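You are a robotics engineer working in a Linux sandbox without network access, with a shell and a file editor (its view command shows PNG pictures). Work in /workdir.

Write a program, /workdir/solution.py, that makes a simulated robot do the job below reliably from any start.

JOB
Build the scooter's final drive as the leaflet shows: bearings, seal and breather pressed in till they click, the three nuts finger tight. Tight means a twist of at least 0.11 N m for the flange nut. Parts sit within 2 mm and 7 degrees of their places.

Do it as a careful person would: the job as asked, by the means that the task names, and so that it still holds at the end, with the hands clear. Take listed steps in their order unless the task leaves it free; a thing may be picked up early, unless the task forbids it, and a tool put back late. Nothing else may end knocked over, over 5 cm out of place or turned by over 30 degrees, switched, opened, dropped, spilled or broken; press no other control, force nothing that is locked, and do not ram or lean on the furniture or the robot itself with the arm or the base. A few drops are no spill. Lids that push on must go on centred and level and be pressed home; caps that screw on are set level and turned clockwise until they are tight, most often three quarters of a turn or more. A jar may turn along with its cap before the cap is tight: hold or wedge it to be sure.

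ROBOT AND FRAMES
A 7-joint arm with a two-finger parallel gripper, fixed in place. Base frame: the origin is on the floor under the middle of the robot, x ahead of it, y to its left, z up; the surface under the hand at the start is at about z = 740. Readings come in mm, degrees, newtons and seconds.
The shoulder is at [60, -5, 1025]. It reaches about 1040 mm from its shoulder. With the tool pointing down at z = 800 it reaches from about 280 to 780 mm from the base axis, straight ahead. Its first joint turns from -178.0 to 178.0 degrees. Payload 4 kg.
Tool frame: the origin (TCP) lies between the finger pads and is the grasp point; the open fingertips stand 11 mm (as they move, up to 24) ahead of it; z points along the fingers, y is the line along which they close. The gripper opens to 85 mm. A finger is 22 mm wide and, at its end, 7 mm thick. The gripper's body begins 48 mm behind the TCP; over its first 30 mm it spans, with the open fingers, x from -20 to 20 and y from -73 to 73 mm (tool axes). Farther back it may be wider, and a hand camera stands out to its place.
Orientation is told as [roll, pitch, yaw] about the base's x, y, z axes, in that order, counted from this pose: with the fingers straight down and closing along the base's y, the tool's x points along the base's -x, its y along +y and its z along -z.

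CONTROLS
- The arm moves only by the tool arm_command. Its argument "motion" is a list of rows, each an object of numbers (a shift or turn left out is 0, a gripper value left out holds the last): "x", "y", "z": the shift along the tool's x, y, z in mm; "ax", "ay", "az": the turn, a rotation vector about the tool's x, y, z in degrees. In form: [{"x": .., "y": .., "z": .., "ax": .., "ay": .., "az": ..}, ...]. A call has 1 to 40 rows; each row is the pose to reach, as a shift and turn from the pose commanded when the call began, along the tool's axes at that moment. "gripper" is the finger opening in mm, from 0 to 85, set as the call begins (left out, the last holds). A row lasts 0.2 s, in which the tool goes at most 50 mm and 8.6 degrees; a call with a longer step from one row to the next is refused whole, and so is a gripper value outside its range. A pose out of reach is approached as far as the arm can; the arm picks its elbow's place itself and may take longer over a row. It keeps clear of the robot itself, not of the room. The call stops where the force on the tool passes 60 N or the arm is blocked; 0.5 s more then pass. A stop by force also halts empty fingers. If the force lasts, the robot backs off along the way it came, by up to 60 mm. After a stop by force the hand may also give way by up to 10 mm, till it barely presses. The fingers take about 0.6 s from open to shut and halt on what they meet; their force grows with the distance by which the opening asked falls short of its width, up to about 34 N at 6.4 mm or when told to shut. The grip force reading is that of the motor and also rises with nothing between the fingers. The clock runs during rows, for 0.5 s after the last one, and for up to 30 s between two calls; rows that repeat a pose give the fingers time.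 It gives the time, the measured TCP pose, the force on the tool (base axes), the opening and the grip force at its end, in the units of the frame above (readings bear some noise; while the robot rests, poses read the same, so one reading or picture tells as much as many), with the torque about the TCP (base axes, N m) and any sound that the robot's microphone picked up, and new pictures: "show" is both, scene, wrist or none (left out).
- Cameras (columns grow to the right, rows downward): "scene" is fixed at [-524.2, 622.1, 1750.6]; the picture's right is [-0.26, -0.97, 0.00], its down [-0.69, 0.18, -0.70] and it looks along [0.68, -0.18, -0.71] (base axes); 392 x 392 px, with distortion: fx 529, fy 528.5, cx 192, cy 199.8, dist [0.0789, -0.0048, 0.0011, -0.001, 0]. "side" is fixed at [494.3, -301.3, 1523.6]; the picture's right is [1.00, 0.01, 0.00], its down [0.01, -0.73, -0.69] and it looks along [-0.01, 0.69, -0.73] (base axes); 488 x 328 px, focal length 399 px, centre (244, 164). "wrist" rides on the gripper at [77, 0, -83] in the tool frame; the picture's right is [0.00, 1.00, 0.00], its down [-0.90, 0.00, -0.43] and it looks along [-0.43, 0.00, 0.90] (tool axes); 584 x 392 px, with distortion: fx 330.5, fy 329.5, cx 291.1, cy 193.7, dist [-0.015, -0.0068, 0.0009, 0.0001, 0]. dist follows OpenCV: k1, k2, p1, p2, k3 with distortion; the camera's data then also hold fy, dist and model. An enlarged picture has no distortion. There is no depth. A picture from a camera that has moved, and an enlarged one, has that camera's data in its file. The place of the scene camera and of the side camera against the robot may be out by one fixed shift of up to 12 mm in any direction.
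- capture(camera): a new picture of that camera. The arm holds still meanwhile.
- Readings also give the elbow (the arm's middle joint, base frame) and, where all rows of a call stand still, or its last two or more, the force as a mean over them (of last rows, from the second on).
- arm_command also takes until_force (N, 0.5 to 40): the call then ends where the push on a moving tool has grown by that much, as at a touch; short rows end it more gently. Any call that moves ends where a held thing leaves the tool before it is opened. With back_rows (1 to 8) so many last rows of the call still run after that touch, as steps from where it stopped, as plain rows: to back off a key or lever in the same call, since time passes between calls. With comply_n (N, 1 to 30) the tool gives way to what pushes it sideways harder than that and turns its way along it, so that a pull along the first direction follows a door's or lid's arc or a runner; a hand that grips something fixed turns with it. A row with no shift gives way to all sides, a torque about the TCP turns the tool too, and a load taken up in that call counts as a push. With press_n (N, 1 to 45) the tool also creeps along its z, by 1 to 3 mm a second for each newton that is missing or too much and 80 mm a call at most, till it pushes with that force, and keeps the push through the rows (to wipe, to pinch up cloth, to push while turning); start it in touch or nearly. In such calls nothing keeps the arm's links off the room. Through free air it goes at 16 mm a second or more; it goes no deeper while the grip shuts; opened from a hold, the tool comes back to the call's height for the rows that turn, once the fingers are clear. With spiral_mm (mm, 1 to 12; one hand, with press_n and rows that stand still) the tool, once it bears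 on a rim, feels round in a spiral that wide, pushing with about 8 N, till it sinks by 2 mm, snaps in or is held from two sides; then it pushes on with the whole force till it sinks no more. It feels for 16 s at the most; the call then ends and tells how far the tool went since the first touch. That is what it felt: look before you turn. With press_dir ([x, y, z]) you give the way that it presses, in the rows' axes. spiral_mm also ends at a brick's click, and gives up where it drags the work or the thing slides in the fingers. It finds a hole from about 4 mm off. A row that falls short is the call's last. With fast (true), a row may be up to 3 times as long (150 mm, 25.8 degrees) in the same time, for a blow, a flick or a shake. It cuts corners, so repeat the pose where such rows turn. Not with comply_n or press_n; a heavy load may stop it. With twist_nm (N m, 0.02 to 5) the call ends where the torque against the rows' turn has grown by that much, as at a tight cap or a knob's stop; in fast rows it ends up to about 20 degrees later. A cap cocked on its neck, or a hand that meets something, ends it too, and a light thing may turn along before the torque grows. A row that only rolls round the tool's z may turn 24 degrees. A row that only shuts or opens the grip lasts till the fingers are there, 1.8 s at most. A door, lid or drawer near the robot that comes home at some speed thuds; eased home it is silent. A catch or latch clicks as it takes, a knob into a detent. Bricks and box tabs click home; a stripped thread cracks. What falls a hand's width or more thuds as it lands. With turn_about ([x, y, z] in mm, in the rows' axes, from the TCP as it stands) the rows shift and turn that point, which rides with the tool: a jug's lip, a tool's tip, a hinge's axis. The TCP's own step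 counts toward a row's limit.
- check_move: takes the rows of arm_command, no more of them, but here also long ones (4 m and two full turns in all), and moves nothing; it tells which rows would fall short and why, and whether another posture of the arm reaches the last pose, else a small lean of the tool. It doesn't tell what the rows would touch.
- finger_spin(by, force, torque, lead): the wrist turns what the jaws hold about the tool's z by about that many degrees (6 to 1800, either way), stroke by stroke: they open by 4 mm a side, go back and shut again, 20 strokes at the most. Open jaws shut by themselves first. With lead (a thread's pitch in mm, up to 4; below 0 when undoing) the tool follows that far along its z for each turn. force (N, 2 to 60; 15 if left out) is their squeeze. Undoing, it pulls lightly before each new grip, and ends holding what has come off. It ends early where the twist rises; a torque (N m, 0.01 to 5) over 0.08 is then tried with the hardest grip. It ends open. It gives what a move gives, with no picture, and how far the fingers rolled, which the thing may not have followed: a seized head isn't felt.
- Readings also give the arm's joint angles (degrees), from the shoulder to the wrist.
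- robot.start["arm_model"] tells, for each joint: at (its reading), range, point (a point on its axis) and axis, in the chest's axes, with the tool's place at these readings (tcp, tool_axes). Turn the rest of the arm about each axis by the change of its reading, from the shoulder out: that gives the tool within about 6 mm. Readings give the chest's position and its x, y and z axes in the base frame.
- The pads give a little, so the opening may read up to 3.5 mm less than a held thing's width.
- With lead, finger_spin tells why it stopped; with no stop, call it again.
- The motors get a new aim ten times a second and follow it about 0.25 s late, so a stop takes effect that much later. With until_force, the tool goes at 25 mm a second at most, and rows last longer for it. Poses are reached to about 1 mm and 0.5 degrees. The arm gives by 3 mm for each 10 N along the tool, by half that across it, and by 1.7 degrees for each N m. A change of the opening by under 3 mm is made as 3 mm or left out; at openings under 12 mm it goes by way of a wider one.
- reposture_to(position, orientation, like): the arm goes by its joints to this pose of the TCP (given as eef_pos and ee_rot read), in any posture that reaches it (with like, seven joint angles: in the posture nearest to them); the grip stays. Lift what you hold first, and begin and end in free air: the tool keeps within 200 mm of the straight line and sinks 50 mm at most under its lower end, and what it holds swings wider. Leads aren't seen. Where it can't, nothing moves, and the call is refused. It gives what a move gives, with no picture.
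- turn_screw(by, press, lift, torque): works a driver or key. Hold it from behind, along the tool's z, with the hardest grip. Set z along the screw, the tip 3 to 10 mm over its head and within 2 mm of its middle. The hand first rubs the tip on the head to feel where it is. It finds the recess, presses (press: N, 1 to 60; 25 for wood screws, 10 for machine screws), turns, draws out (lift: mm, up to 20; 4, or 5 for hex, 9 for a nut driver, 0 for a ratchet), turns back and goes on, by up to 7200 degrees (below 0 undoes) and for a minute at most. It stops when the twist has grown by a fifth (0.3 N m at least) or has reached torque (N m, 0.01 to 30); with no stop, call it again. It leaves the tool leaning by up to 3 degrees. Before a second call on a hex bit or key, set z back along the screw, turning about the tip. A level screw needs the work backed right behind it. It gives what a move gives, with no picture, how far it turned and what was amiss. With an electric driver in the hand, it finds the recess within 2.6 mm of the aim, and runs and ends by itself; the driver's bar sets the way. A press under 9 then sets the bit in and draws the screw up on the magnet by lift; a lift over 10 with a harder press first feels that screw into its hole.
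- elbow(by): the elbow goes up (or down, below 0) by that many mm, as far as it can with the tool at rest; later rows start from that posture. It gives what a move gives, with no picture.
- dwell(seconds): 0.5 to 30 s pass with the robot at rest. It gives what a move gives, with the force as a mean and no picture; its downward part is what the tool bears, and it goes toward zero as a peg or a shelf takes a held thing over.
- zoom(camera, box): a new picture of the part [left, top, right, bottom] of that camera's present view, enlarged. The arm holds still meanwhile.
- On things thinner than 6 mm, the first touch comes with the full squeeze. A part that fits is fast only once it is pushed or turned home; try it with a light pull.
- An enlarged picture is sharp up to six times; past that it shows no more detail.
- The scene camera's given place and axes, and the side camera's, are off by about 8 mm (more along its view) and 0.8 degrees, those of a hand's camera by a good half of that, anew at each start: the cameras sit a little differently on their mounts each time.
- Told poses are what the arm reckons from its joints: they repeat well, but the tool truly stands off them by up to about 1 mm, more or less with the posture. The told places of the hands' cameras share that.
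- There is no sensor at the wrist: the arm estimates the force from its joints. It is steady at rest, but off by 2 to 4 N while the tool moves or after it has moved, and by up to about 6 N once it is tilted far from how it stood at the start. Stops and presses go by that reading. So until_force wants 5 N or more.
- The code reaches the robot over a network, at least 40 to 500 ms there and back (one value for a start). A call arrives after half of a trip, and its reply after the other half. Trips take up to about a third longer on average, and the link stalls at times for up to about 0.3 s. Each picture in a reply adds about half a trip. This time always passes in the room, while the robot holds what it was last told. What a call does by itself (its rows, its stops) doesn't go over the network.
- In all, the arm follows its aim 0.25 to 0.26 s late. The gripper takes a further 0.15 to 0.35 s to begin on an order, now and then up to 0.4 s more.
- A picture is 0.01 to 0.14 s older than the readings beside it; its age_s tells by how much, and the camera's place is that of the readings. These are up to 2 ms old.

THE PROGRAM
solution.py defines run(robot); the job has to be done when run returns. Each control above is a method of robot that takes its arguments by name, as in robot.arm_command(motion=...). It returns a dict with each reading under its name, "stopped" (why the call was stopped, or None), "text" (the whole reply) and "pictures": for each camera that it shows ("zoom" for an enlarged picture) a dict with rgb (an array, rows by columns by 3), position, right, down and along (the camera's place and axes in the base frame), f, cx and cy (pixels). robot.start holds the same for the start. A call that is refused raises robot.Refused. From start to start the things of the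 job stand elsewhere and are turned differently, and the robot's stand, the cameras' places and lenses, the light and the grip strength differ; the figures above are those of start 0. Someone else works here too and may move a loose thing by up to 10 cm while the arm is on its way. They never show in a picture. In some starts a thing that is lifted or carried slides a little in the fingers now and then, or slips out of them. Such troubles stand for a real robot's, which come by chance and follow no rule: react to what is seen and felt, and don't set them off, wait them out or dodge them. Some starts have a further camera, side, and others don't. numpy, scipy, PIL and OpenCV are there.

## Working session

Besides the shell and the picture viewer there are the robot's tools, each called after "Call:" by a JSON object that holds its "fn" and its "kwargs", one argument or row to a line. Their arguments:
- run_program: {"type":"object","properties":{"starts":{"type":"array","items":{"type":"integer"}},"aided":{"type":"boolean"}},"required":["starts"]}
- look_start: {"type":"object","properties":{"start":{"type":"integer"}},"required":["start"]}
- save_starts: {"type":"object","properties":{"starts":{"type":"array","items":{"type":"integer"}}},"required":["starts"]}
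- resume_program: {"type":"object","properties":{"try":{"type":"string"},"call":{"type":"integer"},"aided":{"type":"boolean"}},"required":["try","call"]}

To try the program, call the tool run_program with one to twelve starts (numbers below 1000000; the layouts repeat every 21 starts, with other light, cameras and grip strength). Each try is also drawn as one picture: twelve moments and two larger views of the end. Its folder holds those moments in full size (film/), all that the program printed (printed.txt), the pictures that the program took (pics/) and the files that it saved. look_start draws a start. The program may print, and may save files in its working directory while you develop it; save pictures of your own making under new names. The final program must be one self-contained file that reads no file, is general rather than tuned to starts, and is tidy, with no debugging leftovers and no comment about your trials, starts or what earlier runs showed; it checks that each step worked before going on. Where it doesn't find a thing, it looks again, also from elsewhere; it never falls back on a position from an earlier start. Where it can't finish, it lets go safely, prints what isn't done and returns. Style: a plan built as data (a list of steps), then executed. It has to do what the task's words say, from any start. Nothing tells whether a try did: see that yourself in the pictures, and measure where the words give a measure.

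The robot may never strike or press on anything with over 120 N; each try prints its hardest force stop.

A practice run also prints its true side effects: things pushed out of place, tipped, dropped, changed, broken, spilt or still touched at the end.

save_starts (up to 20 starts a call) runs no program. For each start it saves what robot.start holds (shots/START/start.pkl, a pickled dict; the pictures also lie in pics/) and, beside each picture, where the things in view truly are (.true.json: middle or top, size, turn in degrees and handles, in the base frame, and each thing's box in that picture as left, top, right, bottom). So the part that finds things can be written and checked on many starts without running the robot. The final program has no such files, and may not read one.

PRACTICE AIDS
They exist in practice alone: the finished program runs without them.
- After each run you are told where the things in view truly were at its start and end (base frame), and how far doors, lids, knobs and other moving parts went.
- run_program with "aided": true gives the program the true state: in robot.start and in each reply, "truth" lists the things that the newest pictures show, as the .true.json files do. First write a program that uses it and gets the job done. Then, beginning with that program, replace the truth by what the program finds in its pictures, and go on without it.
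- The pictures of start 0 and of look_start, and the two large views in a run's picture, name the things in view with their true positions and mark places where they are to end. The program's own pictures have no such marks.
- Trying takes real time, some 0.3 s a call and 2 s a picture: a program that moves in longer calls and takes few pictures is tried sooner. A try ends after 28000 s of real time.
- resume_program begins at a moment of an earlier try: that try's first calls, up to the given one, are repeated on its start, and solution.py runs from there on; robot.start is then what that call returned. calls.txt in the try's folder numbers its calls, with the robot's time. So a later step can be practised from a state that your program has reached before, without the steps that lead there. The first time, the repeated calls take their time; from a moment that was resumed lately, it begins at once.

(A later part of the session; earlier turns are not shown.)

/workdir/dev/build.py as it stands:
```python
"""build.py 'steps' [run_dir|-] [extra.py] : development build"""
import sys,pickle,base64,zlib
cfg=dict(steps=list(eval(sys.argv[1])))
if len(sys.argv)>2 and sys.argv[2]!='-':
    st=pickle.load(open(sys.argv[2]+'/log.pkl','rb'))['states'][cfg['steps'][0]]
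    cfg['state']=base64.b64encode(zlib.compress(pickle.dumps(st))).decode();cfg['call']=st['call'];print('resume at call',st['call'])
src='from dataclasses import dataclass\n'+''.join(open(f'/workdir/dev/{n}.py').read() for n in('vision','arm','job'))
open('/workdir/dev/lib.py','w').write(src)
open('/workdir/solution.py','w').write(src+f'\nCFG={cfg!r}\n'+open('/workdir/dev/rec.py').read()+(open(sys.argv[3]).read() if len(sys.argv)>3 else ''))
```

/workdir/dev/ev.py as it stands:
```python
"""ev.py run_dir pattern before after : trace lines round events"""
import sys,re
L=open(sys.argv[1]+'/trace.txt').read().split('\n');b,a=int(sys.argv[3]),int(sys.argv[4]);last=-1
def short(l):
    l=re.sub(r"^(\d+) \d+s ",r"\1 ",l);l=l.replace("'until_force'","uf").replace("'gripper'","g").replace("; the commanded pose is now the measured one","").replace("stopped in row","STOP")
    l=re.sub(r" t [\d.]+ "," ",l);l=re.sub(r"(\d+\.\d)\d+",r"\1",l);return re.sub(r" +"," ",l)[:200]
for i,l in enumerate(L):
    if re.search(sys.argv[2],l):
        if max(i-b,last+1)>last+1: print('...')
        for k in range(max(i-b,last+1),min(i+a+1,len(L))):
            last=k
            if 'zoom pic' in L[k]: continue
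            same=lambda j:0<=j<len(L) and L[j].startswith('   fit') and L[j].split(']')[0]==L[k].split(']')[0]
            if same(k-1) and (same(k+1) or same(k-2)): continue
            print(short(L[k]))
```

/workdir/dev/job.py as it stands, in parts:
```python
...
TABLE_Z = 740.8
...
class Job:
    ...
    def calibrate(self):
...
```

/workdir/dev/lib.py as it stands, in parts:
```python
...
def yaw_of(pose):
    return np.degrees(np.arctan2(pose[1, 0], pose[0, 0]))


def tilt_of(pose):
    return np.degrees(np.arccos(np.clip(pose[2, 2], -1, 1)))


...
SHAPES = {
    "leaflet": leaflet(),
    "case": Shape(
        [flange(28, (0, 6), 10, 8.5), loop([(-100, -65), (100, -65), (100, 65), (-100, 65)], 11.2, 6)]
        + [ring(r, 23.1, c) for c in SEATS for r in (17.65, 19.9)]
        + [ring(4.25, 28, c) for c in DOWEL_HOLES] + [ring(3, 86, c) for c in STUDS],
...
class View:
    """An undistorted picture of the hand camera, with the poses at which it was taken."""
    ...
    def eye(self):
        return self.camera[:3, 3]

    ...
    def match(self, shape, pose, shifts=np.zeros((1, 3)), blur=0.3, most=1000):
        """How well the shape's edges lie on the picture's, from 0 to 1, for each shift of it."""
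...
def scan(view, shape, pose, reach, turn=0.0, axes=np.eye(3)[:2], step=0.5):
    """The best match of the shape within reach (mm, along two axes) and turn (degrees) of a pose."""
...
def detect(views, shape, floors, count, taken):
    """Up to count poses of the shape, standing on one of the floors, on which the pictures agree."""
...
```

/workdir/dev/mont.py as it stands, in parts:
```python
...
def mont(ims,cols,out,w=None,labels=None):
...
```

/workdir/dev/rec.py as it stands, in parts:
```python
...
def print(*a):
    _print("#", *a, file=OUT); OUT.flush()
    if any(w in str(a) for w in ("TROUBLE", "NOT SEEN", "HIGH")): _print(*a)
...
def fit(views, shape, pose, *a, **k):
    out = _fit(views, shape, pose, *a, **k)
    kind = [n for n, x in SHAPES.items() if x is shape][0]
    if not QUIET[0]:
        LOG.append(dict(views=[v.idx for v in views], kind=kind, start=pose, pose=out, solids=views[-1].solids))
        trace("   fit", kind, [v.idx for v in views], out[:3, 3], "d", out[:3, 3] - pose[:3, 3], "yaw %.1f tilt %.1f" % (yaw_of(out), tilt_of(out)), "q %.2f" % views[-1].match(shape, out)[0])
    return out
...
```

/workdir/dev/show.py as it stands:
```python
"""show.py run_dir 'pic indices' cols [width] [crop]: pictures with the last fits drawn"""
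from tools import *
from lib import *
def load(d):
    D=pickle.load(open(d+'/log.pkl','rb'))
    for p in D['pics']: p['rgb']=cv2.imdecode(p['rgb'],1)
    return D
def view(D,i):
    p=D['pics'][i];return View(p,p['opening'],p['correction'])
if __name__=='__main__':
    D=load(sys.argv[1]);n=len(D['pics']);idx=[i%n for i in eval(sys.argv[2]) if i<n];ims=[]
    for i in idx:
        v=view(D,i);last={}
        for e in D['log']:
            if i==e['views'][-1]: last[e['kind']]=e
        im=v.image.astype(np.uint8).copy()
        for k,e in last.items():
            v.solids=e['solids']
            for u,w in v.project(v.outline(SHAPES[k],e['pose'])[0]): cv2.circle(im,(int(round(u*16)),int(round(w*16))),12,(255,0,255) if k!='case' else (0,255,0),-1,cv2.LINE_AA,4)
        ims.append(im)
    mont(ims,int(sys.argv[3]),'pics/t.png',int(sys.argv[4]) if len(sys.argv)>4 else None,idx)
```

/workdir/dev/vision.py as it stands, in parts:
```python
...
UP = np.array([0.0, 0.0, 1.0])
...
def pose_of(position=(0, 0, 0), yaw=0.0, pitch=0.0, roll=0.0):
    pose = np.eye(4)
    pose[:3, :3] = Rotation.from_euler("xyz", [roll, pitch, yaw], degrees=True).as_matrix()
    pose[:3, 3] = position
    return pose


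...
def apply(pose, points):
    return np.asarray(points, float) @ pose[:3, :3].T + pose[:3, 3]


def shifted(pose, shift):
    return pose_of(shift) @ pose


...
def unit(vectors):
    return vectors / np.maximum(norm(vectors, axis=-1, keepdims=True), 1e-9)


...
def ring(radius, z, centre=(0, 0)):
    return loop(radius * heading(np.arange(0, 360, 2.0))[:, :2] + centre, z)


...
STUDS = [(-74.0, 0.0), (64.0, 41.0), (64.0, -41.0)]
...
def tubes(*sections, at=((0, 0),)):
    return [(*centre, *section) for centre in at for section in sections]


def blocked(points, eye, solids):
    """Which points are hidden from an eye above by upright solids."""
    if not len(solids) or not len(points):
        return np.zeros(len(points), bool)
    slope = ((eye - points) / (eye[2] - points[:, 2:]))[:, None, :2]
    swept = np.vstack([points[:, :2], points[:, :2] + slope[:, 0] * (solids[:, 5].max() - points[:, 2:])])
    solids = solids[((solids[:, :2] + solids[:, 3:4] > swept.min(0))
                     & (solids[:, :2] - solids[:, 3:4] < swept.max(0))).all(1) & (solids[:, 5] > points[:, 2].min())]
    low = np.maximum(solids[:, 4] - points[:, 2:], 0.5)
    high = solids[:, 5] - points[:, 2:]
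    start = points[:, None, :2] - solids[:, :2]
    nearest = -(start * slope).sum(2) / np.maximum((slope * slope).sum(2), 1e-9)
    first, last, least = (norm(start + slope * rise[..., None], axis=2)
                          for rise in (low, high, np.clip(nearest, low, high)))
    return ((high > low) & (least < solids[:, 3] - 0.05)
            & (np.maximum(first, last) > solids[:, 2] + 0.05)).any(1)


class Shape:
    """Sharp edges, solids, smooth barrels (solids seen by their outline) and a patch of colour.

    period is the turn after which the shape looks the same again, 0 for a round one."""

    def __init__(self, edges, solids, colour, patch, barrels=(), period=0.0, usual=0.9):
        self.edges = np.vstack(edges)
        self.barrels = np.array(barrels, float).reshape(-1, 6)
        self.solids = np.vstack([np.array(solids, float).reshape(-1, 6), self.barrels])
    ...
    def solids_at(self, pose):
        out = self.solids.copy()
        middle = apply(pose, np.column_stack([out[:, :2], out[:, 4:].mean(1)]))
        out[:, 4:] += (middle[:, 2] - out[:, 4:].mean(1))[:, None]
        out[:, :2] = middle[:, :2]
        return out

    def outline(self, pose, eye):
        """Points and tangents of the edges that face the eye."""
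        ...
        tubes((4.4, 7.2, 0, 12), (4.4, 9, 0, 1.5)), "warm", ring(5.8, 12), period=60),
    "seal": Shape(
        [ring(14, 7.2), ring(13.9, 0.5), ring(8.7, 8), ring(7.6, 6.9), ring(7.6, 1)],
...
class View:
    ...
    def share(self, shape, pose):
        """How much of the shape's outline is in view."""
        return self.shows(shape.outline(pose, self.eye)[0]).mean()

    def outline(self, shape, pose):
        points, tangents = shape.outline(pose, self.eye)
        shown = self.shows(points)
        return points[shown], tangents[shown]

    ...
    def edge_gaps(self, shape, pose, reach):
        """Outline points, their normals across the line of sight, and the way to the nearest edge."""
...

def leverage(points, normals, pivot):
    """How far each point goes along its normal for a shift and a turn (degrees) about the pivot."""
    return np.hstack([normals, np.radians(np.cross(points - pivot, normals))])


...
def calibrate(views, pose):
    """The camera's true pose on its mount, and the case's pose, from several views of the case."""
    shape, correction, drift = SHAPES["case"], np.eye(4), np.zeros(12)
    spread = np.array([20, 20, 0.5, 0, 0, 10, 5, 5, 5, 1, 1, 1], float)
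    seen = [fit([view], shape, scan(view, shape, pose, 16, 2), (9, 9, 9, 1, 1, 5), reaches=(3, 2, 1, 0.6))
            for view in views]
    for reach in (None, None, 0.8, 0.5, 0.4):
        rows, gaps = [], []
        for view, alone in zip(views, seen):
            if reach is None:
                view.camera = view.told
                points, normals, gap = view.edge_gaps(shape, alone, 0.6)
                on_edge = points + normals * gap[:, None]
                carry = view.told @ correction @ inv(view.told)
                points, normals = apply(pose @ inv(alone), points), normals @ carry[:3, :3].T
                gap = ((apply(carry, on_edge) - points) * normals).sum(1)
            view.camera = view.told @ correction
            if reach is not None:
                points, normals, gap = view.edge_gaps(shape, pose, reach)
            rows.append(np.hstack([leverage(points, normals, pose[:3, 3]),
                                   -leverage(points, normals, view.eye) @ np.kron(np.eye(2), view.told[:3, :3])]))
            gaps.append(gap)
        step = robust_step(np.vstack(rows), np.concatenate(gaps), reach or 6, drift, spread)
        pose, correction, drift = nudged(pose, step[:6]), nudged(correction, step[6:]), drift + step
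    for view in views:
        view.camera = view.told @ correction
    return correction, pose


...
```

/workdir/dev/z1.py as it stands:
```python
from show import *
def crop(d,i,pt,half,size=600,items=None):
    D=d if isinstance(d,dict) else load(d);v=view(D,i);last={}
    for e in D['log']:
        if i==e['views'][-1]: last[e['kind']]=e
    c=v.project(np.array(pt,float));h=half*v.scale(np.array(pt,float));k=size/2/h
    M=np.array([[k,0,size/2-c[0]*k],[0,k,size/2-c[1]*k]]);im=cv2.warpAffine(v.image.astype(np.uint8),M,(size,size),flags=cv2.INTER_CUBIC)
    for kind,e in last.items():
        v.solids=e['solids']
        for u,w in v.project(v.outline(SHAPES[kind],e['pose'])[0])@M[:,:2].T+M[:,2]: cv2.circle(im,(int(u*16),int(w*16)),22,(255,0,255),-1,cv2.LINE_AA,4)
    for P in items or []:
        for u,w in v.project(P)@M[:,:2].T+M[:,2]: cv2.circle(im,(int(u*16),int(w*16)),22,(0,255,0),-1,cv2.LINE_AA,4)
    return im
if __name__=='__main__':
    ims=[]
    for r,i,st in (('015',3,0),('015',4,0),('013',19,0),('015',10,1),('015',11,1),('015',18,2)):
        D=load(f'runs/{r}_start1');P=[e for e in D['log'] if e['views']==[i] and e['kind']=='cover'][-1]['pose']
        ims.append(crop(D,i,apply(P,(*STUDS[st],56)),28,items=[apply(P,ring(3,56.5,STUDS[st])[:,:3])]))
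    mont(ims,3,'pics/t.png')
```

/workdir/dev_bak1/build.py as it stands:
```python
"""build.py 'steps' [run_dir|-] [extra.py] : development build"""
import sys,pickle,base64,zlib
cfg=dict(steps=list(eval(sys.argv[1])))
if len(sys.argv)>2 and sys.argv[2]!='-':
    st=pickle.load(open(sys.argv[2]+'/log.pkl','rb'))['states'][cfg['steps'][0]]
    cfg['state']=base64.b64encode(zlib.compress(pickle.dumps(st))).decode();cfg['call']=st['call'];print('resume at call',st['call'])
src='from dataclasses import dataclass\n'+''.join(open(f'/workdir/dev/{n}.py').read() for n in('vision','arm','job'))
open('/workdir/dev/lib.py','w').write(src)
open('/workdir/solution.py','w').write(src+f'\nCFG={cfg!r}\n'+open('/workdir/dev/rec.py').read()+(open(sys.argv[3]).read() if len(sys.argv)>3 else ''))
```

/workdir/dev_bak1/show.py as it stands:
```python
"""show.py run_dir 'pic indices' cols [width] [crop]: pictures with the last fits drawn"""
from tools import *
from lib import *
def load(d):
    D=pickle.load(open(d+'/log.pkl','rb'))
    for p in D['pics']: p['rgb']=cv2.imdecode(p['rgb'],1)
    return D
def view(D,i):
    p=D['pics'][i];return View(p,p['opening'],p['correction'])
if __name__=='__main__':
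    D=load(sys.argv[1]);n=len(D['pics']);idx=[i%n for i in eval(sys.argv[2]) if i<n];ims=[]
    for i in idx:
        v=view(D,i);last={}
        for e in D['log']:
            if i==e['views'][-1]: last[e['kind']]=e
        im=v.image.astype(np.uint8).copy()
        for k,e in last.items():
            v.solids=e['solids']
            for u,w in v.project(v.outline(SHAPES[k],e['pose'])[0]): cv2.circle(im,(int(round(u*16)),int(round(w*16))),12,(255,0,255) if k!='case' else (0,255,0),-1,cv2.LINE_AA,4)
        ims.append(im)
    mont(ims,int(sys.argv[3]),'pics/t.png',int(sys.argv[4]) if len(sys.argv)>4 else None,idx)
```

```bash
cd /workdir; python3 - <<'E'
import pickle
D=pickle.load(open('runs/017_start31/log.pkl','rb'))
for i,p in enumerate(D['pics']):
    if 136<=i<142: print(i,[ (t['centre'],t['tilt']) for t in p['truth'] if 'seal' in t['name']])
print(len(D['pics']))
for s,name in ((24,'bearing'),(32,'bearing'),(30,'nut')):
    D=pickle.load(open(f'runs/017_start{s}/log.pkl','rb'));seen=[]
    for i,p in enumerate(D['pics']):
        for t in p['truth']:
            if name in t['name'] and t['centre'][2]<755 and not any(abs(t['centre'][0]-c[0])+abs(t['centre'][1]-c[1])<4 for c in seen): seen.append(t['centre']);print(s,i,t['centre'],t['tilt'])
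E
python3 dev/ev.py runs/017_start29 "met something" 12 1 | cut -c1-150; python3 dev/ev.py runs/017_start31 "met something" 9 1 | cut -c1-150; python3 dev/ev.py runs/017_start30 "breather height" 1 0 | cut -c1-150;python3 dev/ev.py runs/017_start27 "breather height" 1 3 | cut -c1-150; python3 dev/show.py runs/017_start25 "[0,1,2,3,4,5]" 3 420
```

```text
136 []
137 []
138 []
139 []
140 []
141 []
173
24 0 [518.0, 383.0, 749.0] 0
24 0 [580.0, 325.0, 749.0] 0
24 0 [631.0, 278.0, 749.0] 0
24 18 [683.0, 244.0, 749.0] 0
32 0 [525.0, 408.0, 745.0] 0
32 0 [598.0, 267.0, 749.0] 0
32 0 [648.0, 218.0, 749.0] 0
32 18 [671.0, 169.0, 749.0] 0
30 0 [247.0, 749.0, 750.0] 0
...
# sits -0.4 tilt 0.0 match [0.9]
=== step 2 narrow-end bearing from call 76
77 arm 17 {g: 70.0} [531.1, -92.5, 875.2] [-0.2, -0.2, 168.9] F [0.2, 0.7, -0.8] w 70.8 0.0 
 fit bearing [31] [582.9 -54.3 741.1] d [0.2 0.0 0. ] yaw -1.5 tilt 0.0 q 0.9
79 arm 8 {g: 44.0} [583.9, -55.0, 789.1] [0.0, 0.1, 178.4] F [0.3, 0.3, 0.7] w 43.5 0.1 
 fit bearing [32] [581.1 -55.1 741.1] d [0.1 0.1 0. ] yaw -2.1 tilt 0.0 q 0.7
 fit bearing [31, 32] [583.2 -55.4 745.3] d [-0.5 -0.2 -0. ] yaw -2.1 tilt 0.0 q 0.9
 fit bearing [31, 32] [581.1 -55.1 741.1] d [-0. -0. 0.] yaw -2.2 tilt 0.0 q 0.7
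 fit bearing [32] [583.3 -55.5 745.3] d [ 0.1 -0.0 -0. ] yaw -2.0 tilt 0.0 q 0.9
81 arm 3 {uf: 7} [583.5, -55.7, 772.7] [0.2, 0.1, 178.4] F [-0.1, 1.0, 6.1] w 44.1 0.4 
# narrow-end bearing: TROUBLE the fingers met something on their way down to the bearing
82 arm 4 {} [583.7, -55.8, 876.9] [0.0, 0.2, 178.4] F [-0.3, 0.5, -2.3] w 43.5 0.0 
...
 fit bearing [31] [568.0 161.5 745.2] d [ 0.1 -0.0 -0. ] yaw 2.0 tilt 0.0 q 0.9
80 arm 11 {g: 44.0} [568.9, 162.5, 793.0] [-0.1, 0.3, -118.0] F [-0.3, -1.3, 1.1] w 43.9 0.0 
 fit bearing [32] [567.7 161.7 745.2] d [ 0.1 -0.3 -0. ] yaw 4.0 tilt 0.0 q 0.9
 fit bearing [31, 32] [567.8 161.6 745.2] d [ 0.1 -0.1 -0. ] yaw 3.8 tilt 0.0 q 0.9
 fit bearing [31, 32] [566.4 159.8 741.0] d [ 0.1 0.4 -0. ] yaw 3.9 tilt 0.0 q 0.8
 fit bearing [32] [567.7 161.7 745.2] d [-0.1 0.1 -0. ] yaw 4.0 tilt 0.0 q 0.9
82 arm 3 {uf: 7} [569.4, 161.5, 775.3] [0.6, 0.0, -116.2] F [0.5, -2.0, 7.5] w 44.9 1.9 
# narrow-end bearing: TROUBLE the fingers met something on their way down to the bearing
83 arm 4 {} [566.8, 162.4, 876.5] [0.1, -0.2, -116.1] F [0.6, -1.3, -0.8] w 43.9 0.0 
...
402 arm 3 {uf: 10} [498.6, 458.9, 845.7] [0.0, -0.2, -82.8] F [-0.5, -0.6, 2.1] w 14.8 32.8 STOP 3: FORCE
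# breather height 5.2
...
406 arm 3 {uf: 10} [498.7, 458.7, 845.3] [-0.1, -0.3, -83.3] F [0.0, -1.7, 0.5] w 14.8 32.4 STOP 3: FORCE
# breather height 4.6
...
410 arm 3 {uf: 10} [498.9, 459.2, 846.0] [0.0, -0.2, -83.3] F [0.0, -0.5, 1.0] w 14.8 33.0 STOP 3: FORCE
# breather height 5.2
...
416 arm 3 {uf: 10} [498.2, 458.4, 839.4] [-0.1, -0.2, -83.3] F [-0.2, -0.6, 0.2] w 14.8 33.0 heard: snap|STOP 3: FORCE
# breather height -1.4
...
389 arm 3 {uf: 10} [406.6, 417.1, 844.2] [0.0, 0.1, -88.3] F [-0.1, 0.2, -3.8] w 14.8 44.2 heard: snap|STOP 3: FORCE
# breather height 3.0
390 arm 2 {} [406.5, 417.4, 844.6] [0.4, 0.0, -88.2] F [-0.5, -2.6, -4.4] w 14.8 43.4 
391 arm 3 {g: 21.0} [406.5, 417.6, 843.8] [0.2, 0.1, -88.2] F [-1.7, 0.2, -1.2] w 20.7 0.1 
392 arm 4 {} [406.1, 418.3, 871.8] [0.3, 0.1, -88.2] F [1.3, 0.7, 0.5] w 20.7 0.0 
```

View /workdir/pics/t.png

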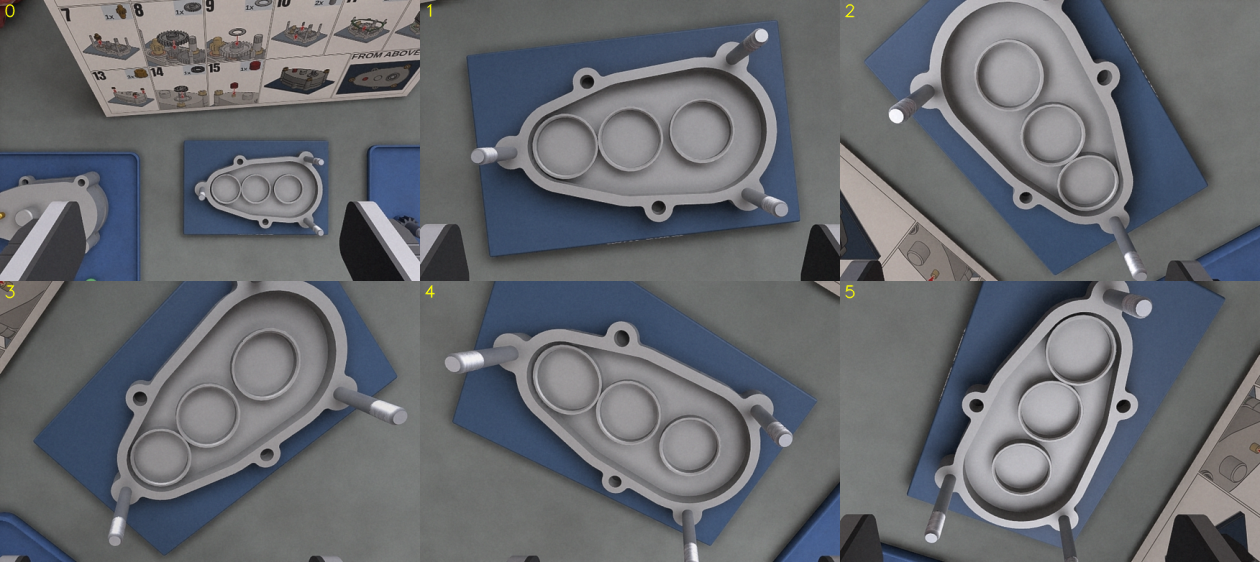

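```bash
cd /workdir; cat > dev/t15.py <<'E'
from show import *
for d in sys.argv[1:]:
    D=load(d);v0=View(D['pics'][0],85,np.eye(4));sh=SHAPES['case']
    P=detect([v0],sh,[TABLE_Z],1,())[0];print(d,P[:3,3],yaw_of(P))
    vs=[View(p,p['opening'],np.eye(4)) for p in D['pics'][1:6]]
    for v in vs:
        s=scan(v,sh,P,16,2);f=fit([v],sh,s,(9,9,9,1,1,5),reaches=(3,2,1,.6));print('  ',(s-P)[:3,3].round(1),v.match(sh,s).round(2),(f-P)[:3,3].round(1),round(yaw_of(f),1),round(tilt_of(f),1),v.match(sh,f).round(2))
    C,Q=calibrate(vs,P);print(C[:3,3].round(1),Rotation.from_matrix(C[:3,:3]).as_rotvec(degrees=True).round(2),Q[:3,3].round(1),[v.match(sh,Q)[0].round(2) for v in vs])
E
python3 dev/t15.py runs/017_start25 runs/017_start21; python3 - <<'E'
import sys;sys.path.insert(0,'dev')
from show import *
D=load('runs/017_start31');E=load('runs/017_start29')
i=[k for k,p in enumerate(D['pics']) if k>130 and p['opening']>80][0];print(i)
ims=[D['pics'][i]['rgb'],D['pics'][i+1]['rgb'],D['pics'][32]['rgb'],E['pics'][32]['rgb']]
mont(ims,2,'pics/t.png',584)
E
```

```text
runs/017_start25 [498.63 339.24 740.8 ] -44.95181844745382
   [-2.   1.3  0. ] [0.55] [-1.6  1.4 -0.9] -46.3 0.4 [0.56]
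   [-1.3 -5.3  0. ] [0.53] [-0.9 -5.2  2. ] -45.7 0.2 [0.58]
   [ 0.  -0.7  0. ] [0.59] [-0.1 -0.8 -0.4] -46.7 0.6 [0.58]
   [-1.3  4.7  0. ] [0.56] [-0.7  4.5  1.6] -44.8 1.3 [0.6]
   [-3.3  2.7  0. ] [0.61] [-3.9  2.8  2.9] -46.1 0.7 [0.65]
[-4.   0.8  5.5] [-0.1   0.83 -0.5 ] [497.1 339.6 739.9] [np.float64(0.6), np.float64(0.58), np.float64(0.58), np.float64(0.62), np.float64(0.59)]
runs/017_start21 [500.15 453.03 740.8 ] -41.79630534659179
   [0.  0.7 0. ] [0.53] [-0.6  0.2 -9.1] -41.8 0.4 [0.91]
   [-0.7  0.7  0. ] [0.54] [-2.2  3.1 -5.1] -41.5 2.9 [0.6]
   [-1.3  0.   0. ] [0.56] [-2.8 -0.1 -3.6] -41.3 0.6 [0.59]
   [ 1.3 -3.3  0. ] [0.54] [ 0.9 -3.1 -3.8] -42.3 1.3 [0.65]
   [1.3 0.7 0. ] [0.55] [ 2.7  2.  -7.5] -41.7 0.2 [0.91]
[ 0.3  0.5 -9.2] [ 0.17 -0.39  0.15] [498.6 454.8 740.7] [np.float64(0.91), np.float64(0.89), np.float64(0.91), np.float64(0.92), np.float64(0.91)]
141
```

View /workdir/pics/t.png

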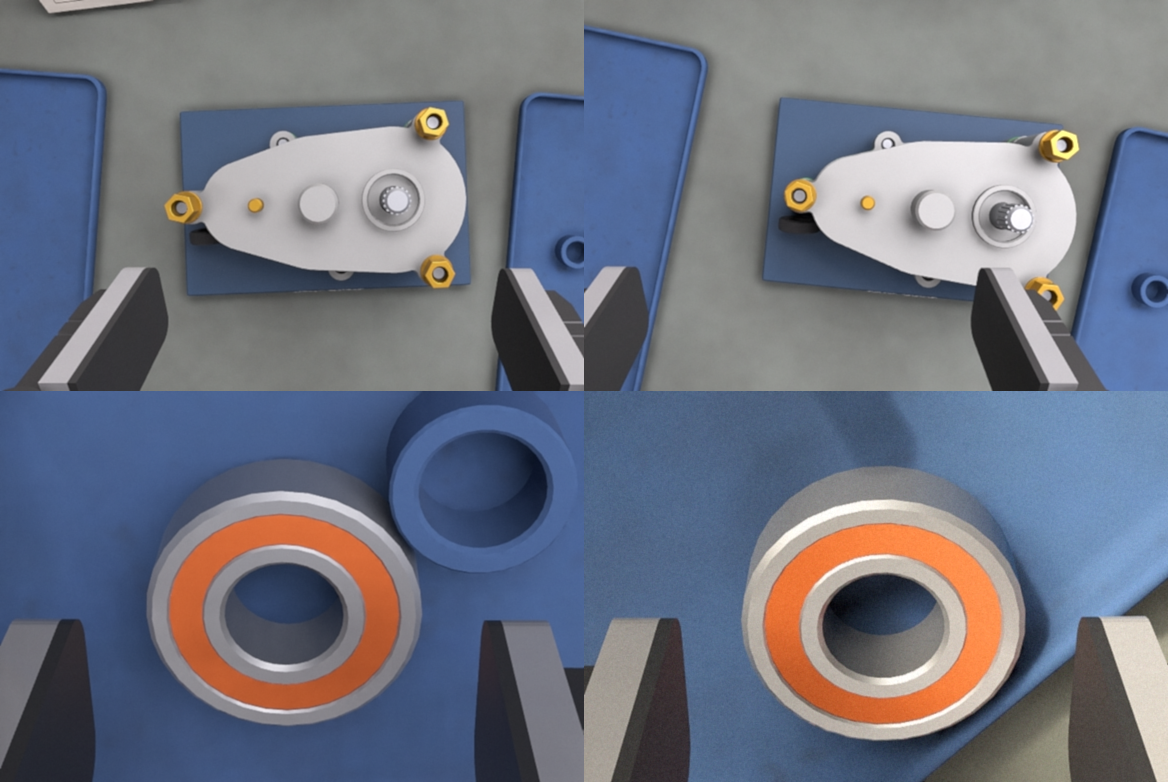

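```bash
cd /workdir
python3 - <<'E'
p='dev/vision.py';s=open(p).read()
a=s.index("def blocked(");b=s.index("class Shape:")
s=s[:a]+'''def blocked(points, eye, solids):
    """Which points are hidden from the eye by upright solids."""
    if not len(solids) or not len(points):
        return np.zeros(len(points), bool)
    sight = unit(eye - points)
    sight[:, 2] = np.copysign(np.maximum(abs(sight[:, 2]), 0.01), sight[:, 2])
    ways = (np.array([solids[:, 4].min(), solids[:, 5].max()]) - points[:, 2:]) / sight[:, 2:]
    swept = np.vstack([points[:, :2], points[:, :2] + sight[:, :2] * np.maximum(ways.max(1), 0)[:, None]])
    solids = solids[((solids[:, :2] + solids[:, 3:4] > swept.min(0))
                     & (solids[:, :2] - solids[:, 3:4] < swept.max(0))).all(1)]
    foot, top = ((solids[:, level] - points[:, 2:]) / sight[:, 2:] for level in (4, 5))
    enter, leave = np.maximum(np.minimum(foot, top), 0.55), np.maximum(foot, top)
    start, slope = points[:, None, :2] - solids[:, :2], sight[:, None, :2]
    nearest = -(start * slope).sum(2) / np.maximum((slope * slope).sum(2), 1e-9)
    first, last, least = (norm(start + slope * way[..., None], axis=2)
                          for way in (enter, leave, np.clip(nearest, enter, leave)))
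    return ((leave > enter) & (least < solids[:, 3] - 0.05)
            & (np.maximum(first, last) > solids[:, 2] + 0.05)).any(1)


'''+s[b:]
s=s.replace('''    seen = [fit([view], shape, scan(view, shape, pose, 16, 2), (9, 9, 9, 1, 1, 5), reaches=(3, 2, 1, 0.6))
            for view in views]
''','''    seen = []
    for view in views:
        starts = [scan(view, shape, shifted(pose, rise * UP), 18, 2, step=1) for rise in range(-18, 19, 6)]
        seen.append(best_of([view], shape, [fit([view], shape, start, (9, 9, 9, 1, 1, 5), reaches=(3, 2, 1, 0.6))
                                            for start in starts]))
''')
s=s.replace('''def leverage(''','''def best_of(views, shape, poses, blur=0.3):
    return max(poses, key=lambda pose: sum(view.match(shape, pose, blur=blur)[0] for view in views))


def leverage(''')
s=s.replace('''    "seal": Shape(''','''    "stud": Shape(
        [ring(2.8, 14), ring(4, 12.8)], tubes((0, 2.8, 0, 14)), "steel", ring(1.3, 14),
        barrels=tubes((0, 4, 0, 12.8))),
    "seal": Shape(''')
open(p,'w').write(s)
E
python3 dev/build.py "range(0,19)"; time python3 dev/t15.py runs/017_start25 runs/017_start21 runs/017_start28 | grep -v "^   \["; cat > dev/t16.py <<'E'
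from z1 import *
ims=[];R=[]
for s in (21,24,26,27,29,30,31,32):
    D=load(f'runs/017_start{s}');last={}
    for e in D['log']:
        if e['kind']=='cover': last[e['views'][-1]]=e
    nuts={e['views'][0]:e for e in D['log'] if e['kind']=='nut' and 845<e['pose'][2,3]<858 and abs(D['pics'][e['views'][0]]['opening']-14)<1}
    for i in nuts:
        if i not in last: continue
        v=view(D,i);C=last[i]['pose'];st=min(STUDS,key=lambda c:norm(apply(C,(*c,0))[:2]-nuts[i]['pose'][:2,3]));P=C@pose_of((*st,42.5));sh=SHAPES['stud']
        v.solids=SHAPES['nut'].solids_at(nuts[i]['pose'])
        f=fit([v],sh,scan(v,sh,P,1.5),(1,1,0,0,0,0));pts,N,G=v.edge_gaps(sh,f,.5);L=apply(inv(f),pts);rad=unit(L*(1,1,0))@f[:3,:3].T;out=(rad*N).sum(1)
        print(s,i,(inv(P)@f)[:2,3].round(2),'share %.2f q %.2f'%(v.share(sh,f),v.match(sh,f)[0]),[round(float(np.median((G*np.sign(out))[m])),2) for m in (L[:,2]>13.9,abs(L[:,2]-12.8)<.05,L[:,2]<12.7)])
        if len(ims)<6 and i%2: ims.append(crop(D,i,apply(P,(0,0,10)),12,200,items=[v.outline(sh,f)[0]]))
mont(ims,6,'pics/t.png')
E
python3 dev/t16.py
```

```text
runs/017_start25 [498.63 339.24 740.8 ] -44.95181844745382
[-1.8  0.6  8.8] [-0.06  0.29 -0.18] [498.6 338.8 740.8] [np.float64(0.87), np.float64(0.88), np.float64(0.9), np.float64(0.9), np.float64(0.85)]
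runs/017_start21 [500.15 453.03 740.8 ] -41.79630534659179
[ 0.3  0.5 -9.2] [ 0.17 -0.39  0.15] [498.6 454.8 740.7] [np.float64(0.91), np.float64(0.89), np.float64(0.91), np.float64(0.92), np.float64(0.91)]
runs/017_start28 [620.97 -30.74 740.8 ] 103.85701752104664
[ 1.6 -2.4  1.1] [ 0.01  0.34 -0.56] [622.9 -35.5 740.6] [np.float64(0.9), np.float64(0.9), np.float64(0.9), np.float64(0.89), np.float64(0.88)]
21 111 [-0.11 -2.12] share 0.06 q 0.00 [nan, nan, nan]
21 117 [0.27 0.17] share 0.58 q 0.54 [0.12, -0.33, -0.15]
21 123 [-0.02  0.22] share 0.73 q 0.56 [0.07, -0.16, -0.04]
24 114 [ 0.11 -1.91] share 0.25 q 0.15 [-0.07, 0.06, nan]
24 120 [-0.69  0.99] share 0.67 q 0.23 [-0.1, 0.04, 0.07]
24 126 [-0.2  -0.59] share 0.71 q 0.43 [0.13, -0.22, -0.26]
26 107 [-0.64 -0.26] share 1.00 q 0.78 [0.16, -0.23, -0.02]
26 111 [ 0.71 -0.98] share 0.81 q 0.37 [0.01, 0.01, -0.03]
26 115 [-0.6  -0.29] share 0.69 q 0.69 [0.06, -0.19, -0.15]
26 119 [-0.56 -0.19] share 0.71 q 0.53 [0.09, -0.15, 0.01]
26 127 [-0.84  0.28] share 0.85 q 0.73 [0.16, -0.13, 0.03]
26 131 [-0.62  0.26] share 0.75 q 0.53 [0.05, -0.16, -0.05]
26 135 [-0.6   0.23] share 0.71 q 0.58 [0.08, -0.11, -0.04]
26 139 [-0.64  0.34] share 0.62 q 0.58 [0.02, -0.25, -0.07]
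27 111 [-0.38  0.28] share 1.00 q 0.44 [0.27, -0.02, 0.0]
27 117 [-0.13 -0.79] share 1.00 q 0.36 [0.05, -0.21, -0.12]
27 123 [-0.71 -0.3 ] share 1.00 q 0.47 [0.29, -0.13, -0.33]
29 113 [ 0.16 -0.04] share 1.00 q 0.64 [0.14, -0.21, 0.04]
29 119 [-0.12  0.18] share 1.00 q 0.62 [0.12, -0.33, -0.01]
29 125 [0.16 0.11] share 1.00 q 0.60 [0.14, -0.27, 0.05]
30 112 [-0.39 -0.31] share 0.19 q 0.00 [nan, nan, nan]
30 118 [-0.14 -0.8 ] share 0.87 q 0.49 [0.09, -0.18, -0.3]
30 129 [-0.4  -0.95] share 0.65 q 0.53 [0.24, -0.16, -0.03]
31 123 [-0.    0.34] share 0.83 q 0.69 [0.12, -0.13, -0.12]
31 129 [-0.06  0.27] share 1.00 q 0.56 [0.11, -0.21, -0.14]
31 135 [-0.29  0.41] share 1.00 q 0.71 [0.18, -0.15, 0.01]
32 121 [-0.   -0.08] share 0.94 q 0.60 [0.09, -0.13, -0.19]
32 127 [ 0.41 -0.47] share 0.96 q 0.61 [0.23, -0.11, -0.31]
32 133 [ 0.11 -0.22] share 1.00 q 0.57 [0.08, -0.33, -0.21]
real	0m40.525s
user	0m41.396s
sys	0m0.489s
numpy/_core/fromnumeric.py:3860: RuntimeWarning: Mean of empty slice.
  return _methods._mean(a, axis=axis, dtype=dtype,
numpy/_core/_methods.py:144: RuntimeWarning: invalid value encountered in scalar divide
  ret = ret.dtype.type(ret / rcount)
```

View /workdir/pics/t.png

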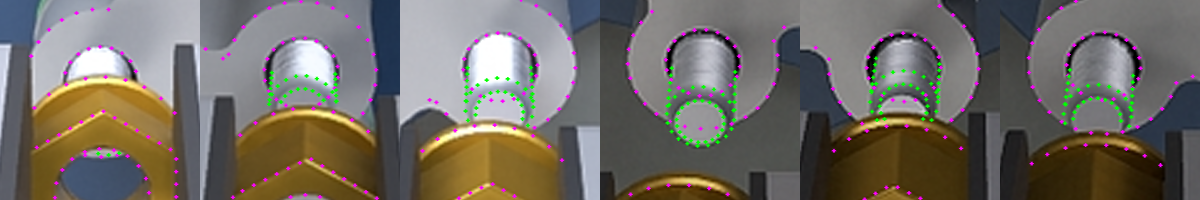

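```bash
cd /workdir; ls; ls dev; wc -l dev/*.py; cat dev/build.py; cat dev/rec.py; cat dev/noscrew.py
```

```text
dev
dev_bak1
pics
runs
shots
solution.py
start0
arm.py
ba0.py
ba1.pkl
ba1.py
ba2.py
ba3.py
base.py
build.py
cal0.npy
cals.pkl
dist.py
efit.py
ev.py
exp1.py
exp2.py
exp3.py
gal.py
geo.py
job.py
lib.py
m2.py
mont.py
noscrew.py
rec.py
show.py
side.py
t1.py
t10.py
t11.py
t12.py
t13.py
t14.py
t15.py
t16.py
t2.py
t3.py
t4.py
t4_0.pkl
t4_1.pkl
t5.py
t6.py
t7.py
t8.py
t9.py
tools.py
vision.py
x1.py
z1.py
   156 dev/arm.py
    24 dev/ba0.py
    23 dev/ba1.py
    24 dev/ba2.py
    18 dev/ba3.py
    57 dev/base.py
     9 dev/build.py
    19 dev/dist.py
    89 dev/efit.py
    15 dev/ev.py
    32 dev/exp1.py
    50 dev/exp2.py
    39 dev/exp3.py
    11 dev/gal.py
    27 dev/geo.py
   537 dev/job.py
  1277 dev/lib.py
    51 dev/m2.py
    15 dev/mont.py
     2 dev/noscrew.py
    63 dev/rec.py
    21 dev/show.py
    30 dev/side.py
    12 dev/t1.py
    13 dev/t10.py
    23 dev/t11.py
    35 dev/t12.py
    29 dev/t13.py
    27 dev/t14.py
     8 dev/t15.py
    15 dev/t16.py
    23 dev/t2.py
     8 dev/t3.py
    25 dev/t4.py
    11 dev/t5.py
    11 dev/t6.py
    27 dev/t7.py
    16 dev/t8.py
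    25 dev/t9.py
    18 dev/tools.py
   583 dev/vision.py
    14 dev/x1.py
    19 dev/z1.py
  3531 total
"""build.py 'steps' [run_dir|-] [extra.py] : development build"""
import sys,pickle,base64,zlib
cfg=dict(steps=list(eval(sys.argv[1])))
if len(sys.argv)>2 and sys.argv[2]!='-':
    st=pickle.load(open(sys.argv[2]+'/log.pkl','rb'))['states'][cfg['steps'][0]]
    cfg['state']=base64.b64encode(zlib.compress(pickle.dumps(st))).decode();cfg['call']=st['call'];print('resume at call',st['call'])
src='from dataclasses import dataclass\n'+''.join(open(f'/workdir/dev/{n}.py').read() for n in('vision','arm','job'))
open('/workdir/dev/lib.py','w').write(src)
open('/workdir/solution.py','w').write(src+f'\nCFG={cfg!r}\n'+open('/workdir/dev/rec.py').read()+(open(sys.argv[3]).read() if len(sys.argv)>3 else ''))


# ======== development recorder
import time; T0 = time.time()
import pickle, base64, zlib, traceback
np.set_printoptions(precision=2, suppress=True, linewidth=170)
LOG = []; PICS = []; OUT = open("trace.txt", "w"); NCALL = [CFG.get("call", 0)]
_print = print
def print(*a):
    _print("#", *a, file=OUT); OUT.flush()
    if any(w in str(a) for w in ("TROUBLE", "NOT SEEN", "HIGH")): _print(*a)
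def trace(*a): _print(*a, file=OUT); OUT.flush()
class Spy:
    def __init__(s, r): s.r = r; s.start = r.start; s.Refused = r.Refused
    def __getattr__(s, n):
        def f(**kw):
            r = getattr(s.r, n)(**kw); NCALL[0] += 1
            o = {k: (np.round(v, 2).tolist() if k != "show" and k != "camera" else v) for k, v in kw.items() if k not in ("motion", "press_dir")}
            if n == "zoom":
                s.truth = r.get("truth"); trace(NCALL[0], "zoom pic", len(PICS))
            elif "eef_pos" in r:
                extra = [l for l in r["text"].split("\n") if l.split(":")[0] not in ("time_s", "eef_pos", "ee_rot", "contact_force", "torque", "opening", "gripper_force", "joint angles", "elbow", "chest position", "chest axes", "mean force", "stops so far", "joints allow a turn about the tool's z of")]
                trace(NCALL[0], "%ds" % (time.time() - T0), n[:3], len(kw.get("motion", [])), o, "t", r["time_s"], r["eef_pos"], r["ee_rot"], "F", r["contact_force"], "w", r["opening"], r["gripper_force"], "|".join(extra).replace("the force on the tool changed by as much as was asked; the commanded pose now lies on the row's line, as far along as the tool got", "FORCE"))
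            return r
        return f
_vinit = View.__init__
def vinit(s, picture, opening, correction):
    _vinit(s, picture, opening, correction); s.idx = len(PICS)
    PICS.append(dict(picture, rgb=cv2.imencode(".webp", np.asarray(picture["rgb"]), [cv2.IMWRITE_WEBP_QUALITY, 101])[1], opening=opening, correction=correction, truth=getattr(SPY[0], "__dict__", {}).get("truth")))
View.__init__ = vinit
_fit = fit
def fit(views, shape, pose, *a, **k):
    out = _fit(views, shape, pose, *a, **k)
    kind = [n for n, x in SHAPES.items() if x is shape][0]
    if not QUIET[0]:
        LOG.append(dict(views=[v.idx for v in views], kind=kind, start=pose, pose=out, solids=views[-1].solids))
        trace("   fit", kind, [v.idx for v in views], out[:3, 3], "d", out[:3, 3] - pose[:3, 3], "yaw %.1f tilt %.1f" % (yaw_of(out), tilt_of(out)), "q %.2f" % views[-1].match(shape, out)[0])
    return out
QUIET = [False]; SPY = [None]
KIND = {'gear case on its stand':'case','dark countershaft':'countershaft','long output shaft':'output shaft','golden input shaft':'input shaft','large final gear':'large gear','smaller counter gear':'small gear','bronze collar':'collar','countershaft washer':'washer','case dowel':'dowel','green case gasket':'gasket','gear case cover':'cover','ball bearing':'bearing','flange nut':'nut','oil seal':'seal','red breather cap':'breather'}
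def state(job):
    d = {k: v for k, v in job.__dict__.items() if k not in ("robot", "arm", "loose", "built", "held")}
    return dict(d=d, loose=[(p.kind, p.pose) for p in job.loose], built={k: (p.kind, p.pose) for k, p in job.built.items()}, cor=job.arm.correction, call=NCALL[0])
_stock = Job.take_stock
def stock(s, views):
    q = QUIET[0]; QUIET[0] = True; n = len(s.loose); _stock(s, views); QUIET[0] = q
    trace("   found", [(p.kind, np.round(p.point).tolist()) for p in s.loose[n:]])
Job.take_stock = stock
def run(robot):
    robot = SPY[0] = Spy(robot); job = Job(robot); S = {}
    try:
        if "state" in CFG:
            st = pickle.loads(zlib.decompress(base64.b64decode(CFG["state"]))); job.__dict__.update(st["d"]); job.arm.correction = st["cor"]
            job.loose = [Part(*p) for p in st["loose"]]; job.built = {k: Part(*p) for k, p in st["built"].items()}
        else:
            QUIET[0] = True; job.find_case(); job.calibrate(); job.find_leaflet(); job.survey(); QUIET[0] = False
            trace("stock", len(job.loose), job.leaflet is not None, job.arm.correction[:3, 3], job.case[:3, 3])
        for k in CFG["steps"]:
            job.arm.lift(0.01) if CFG.get('mark') else None; S[k] = state(job); trace("=== step", k, PLAN[k].name, "from call", NCALL[0]); job.do(PLAN[k])
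        job.travel(job.aloft(job.arm.pose, 30), 24); S[k + 1] = state(job)
        job.look(job.case[:3, 3] + 40 * UP, 70)
    except Exception as e: print(traceback.format_exc()); _print('END', k if S else -1, repr(e)[:150])
    finally: pickle.dump(dict(log=LOG, pics=PICS, states=S), open("log.pkl", "wb"))

Job.screw = lambda s, step, nut: None
```

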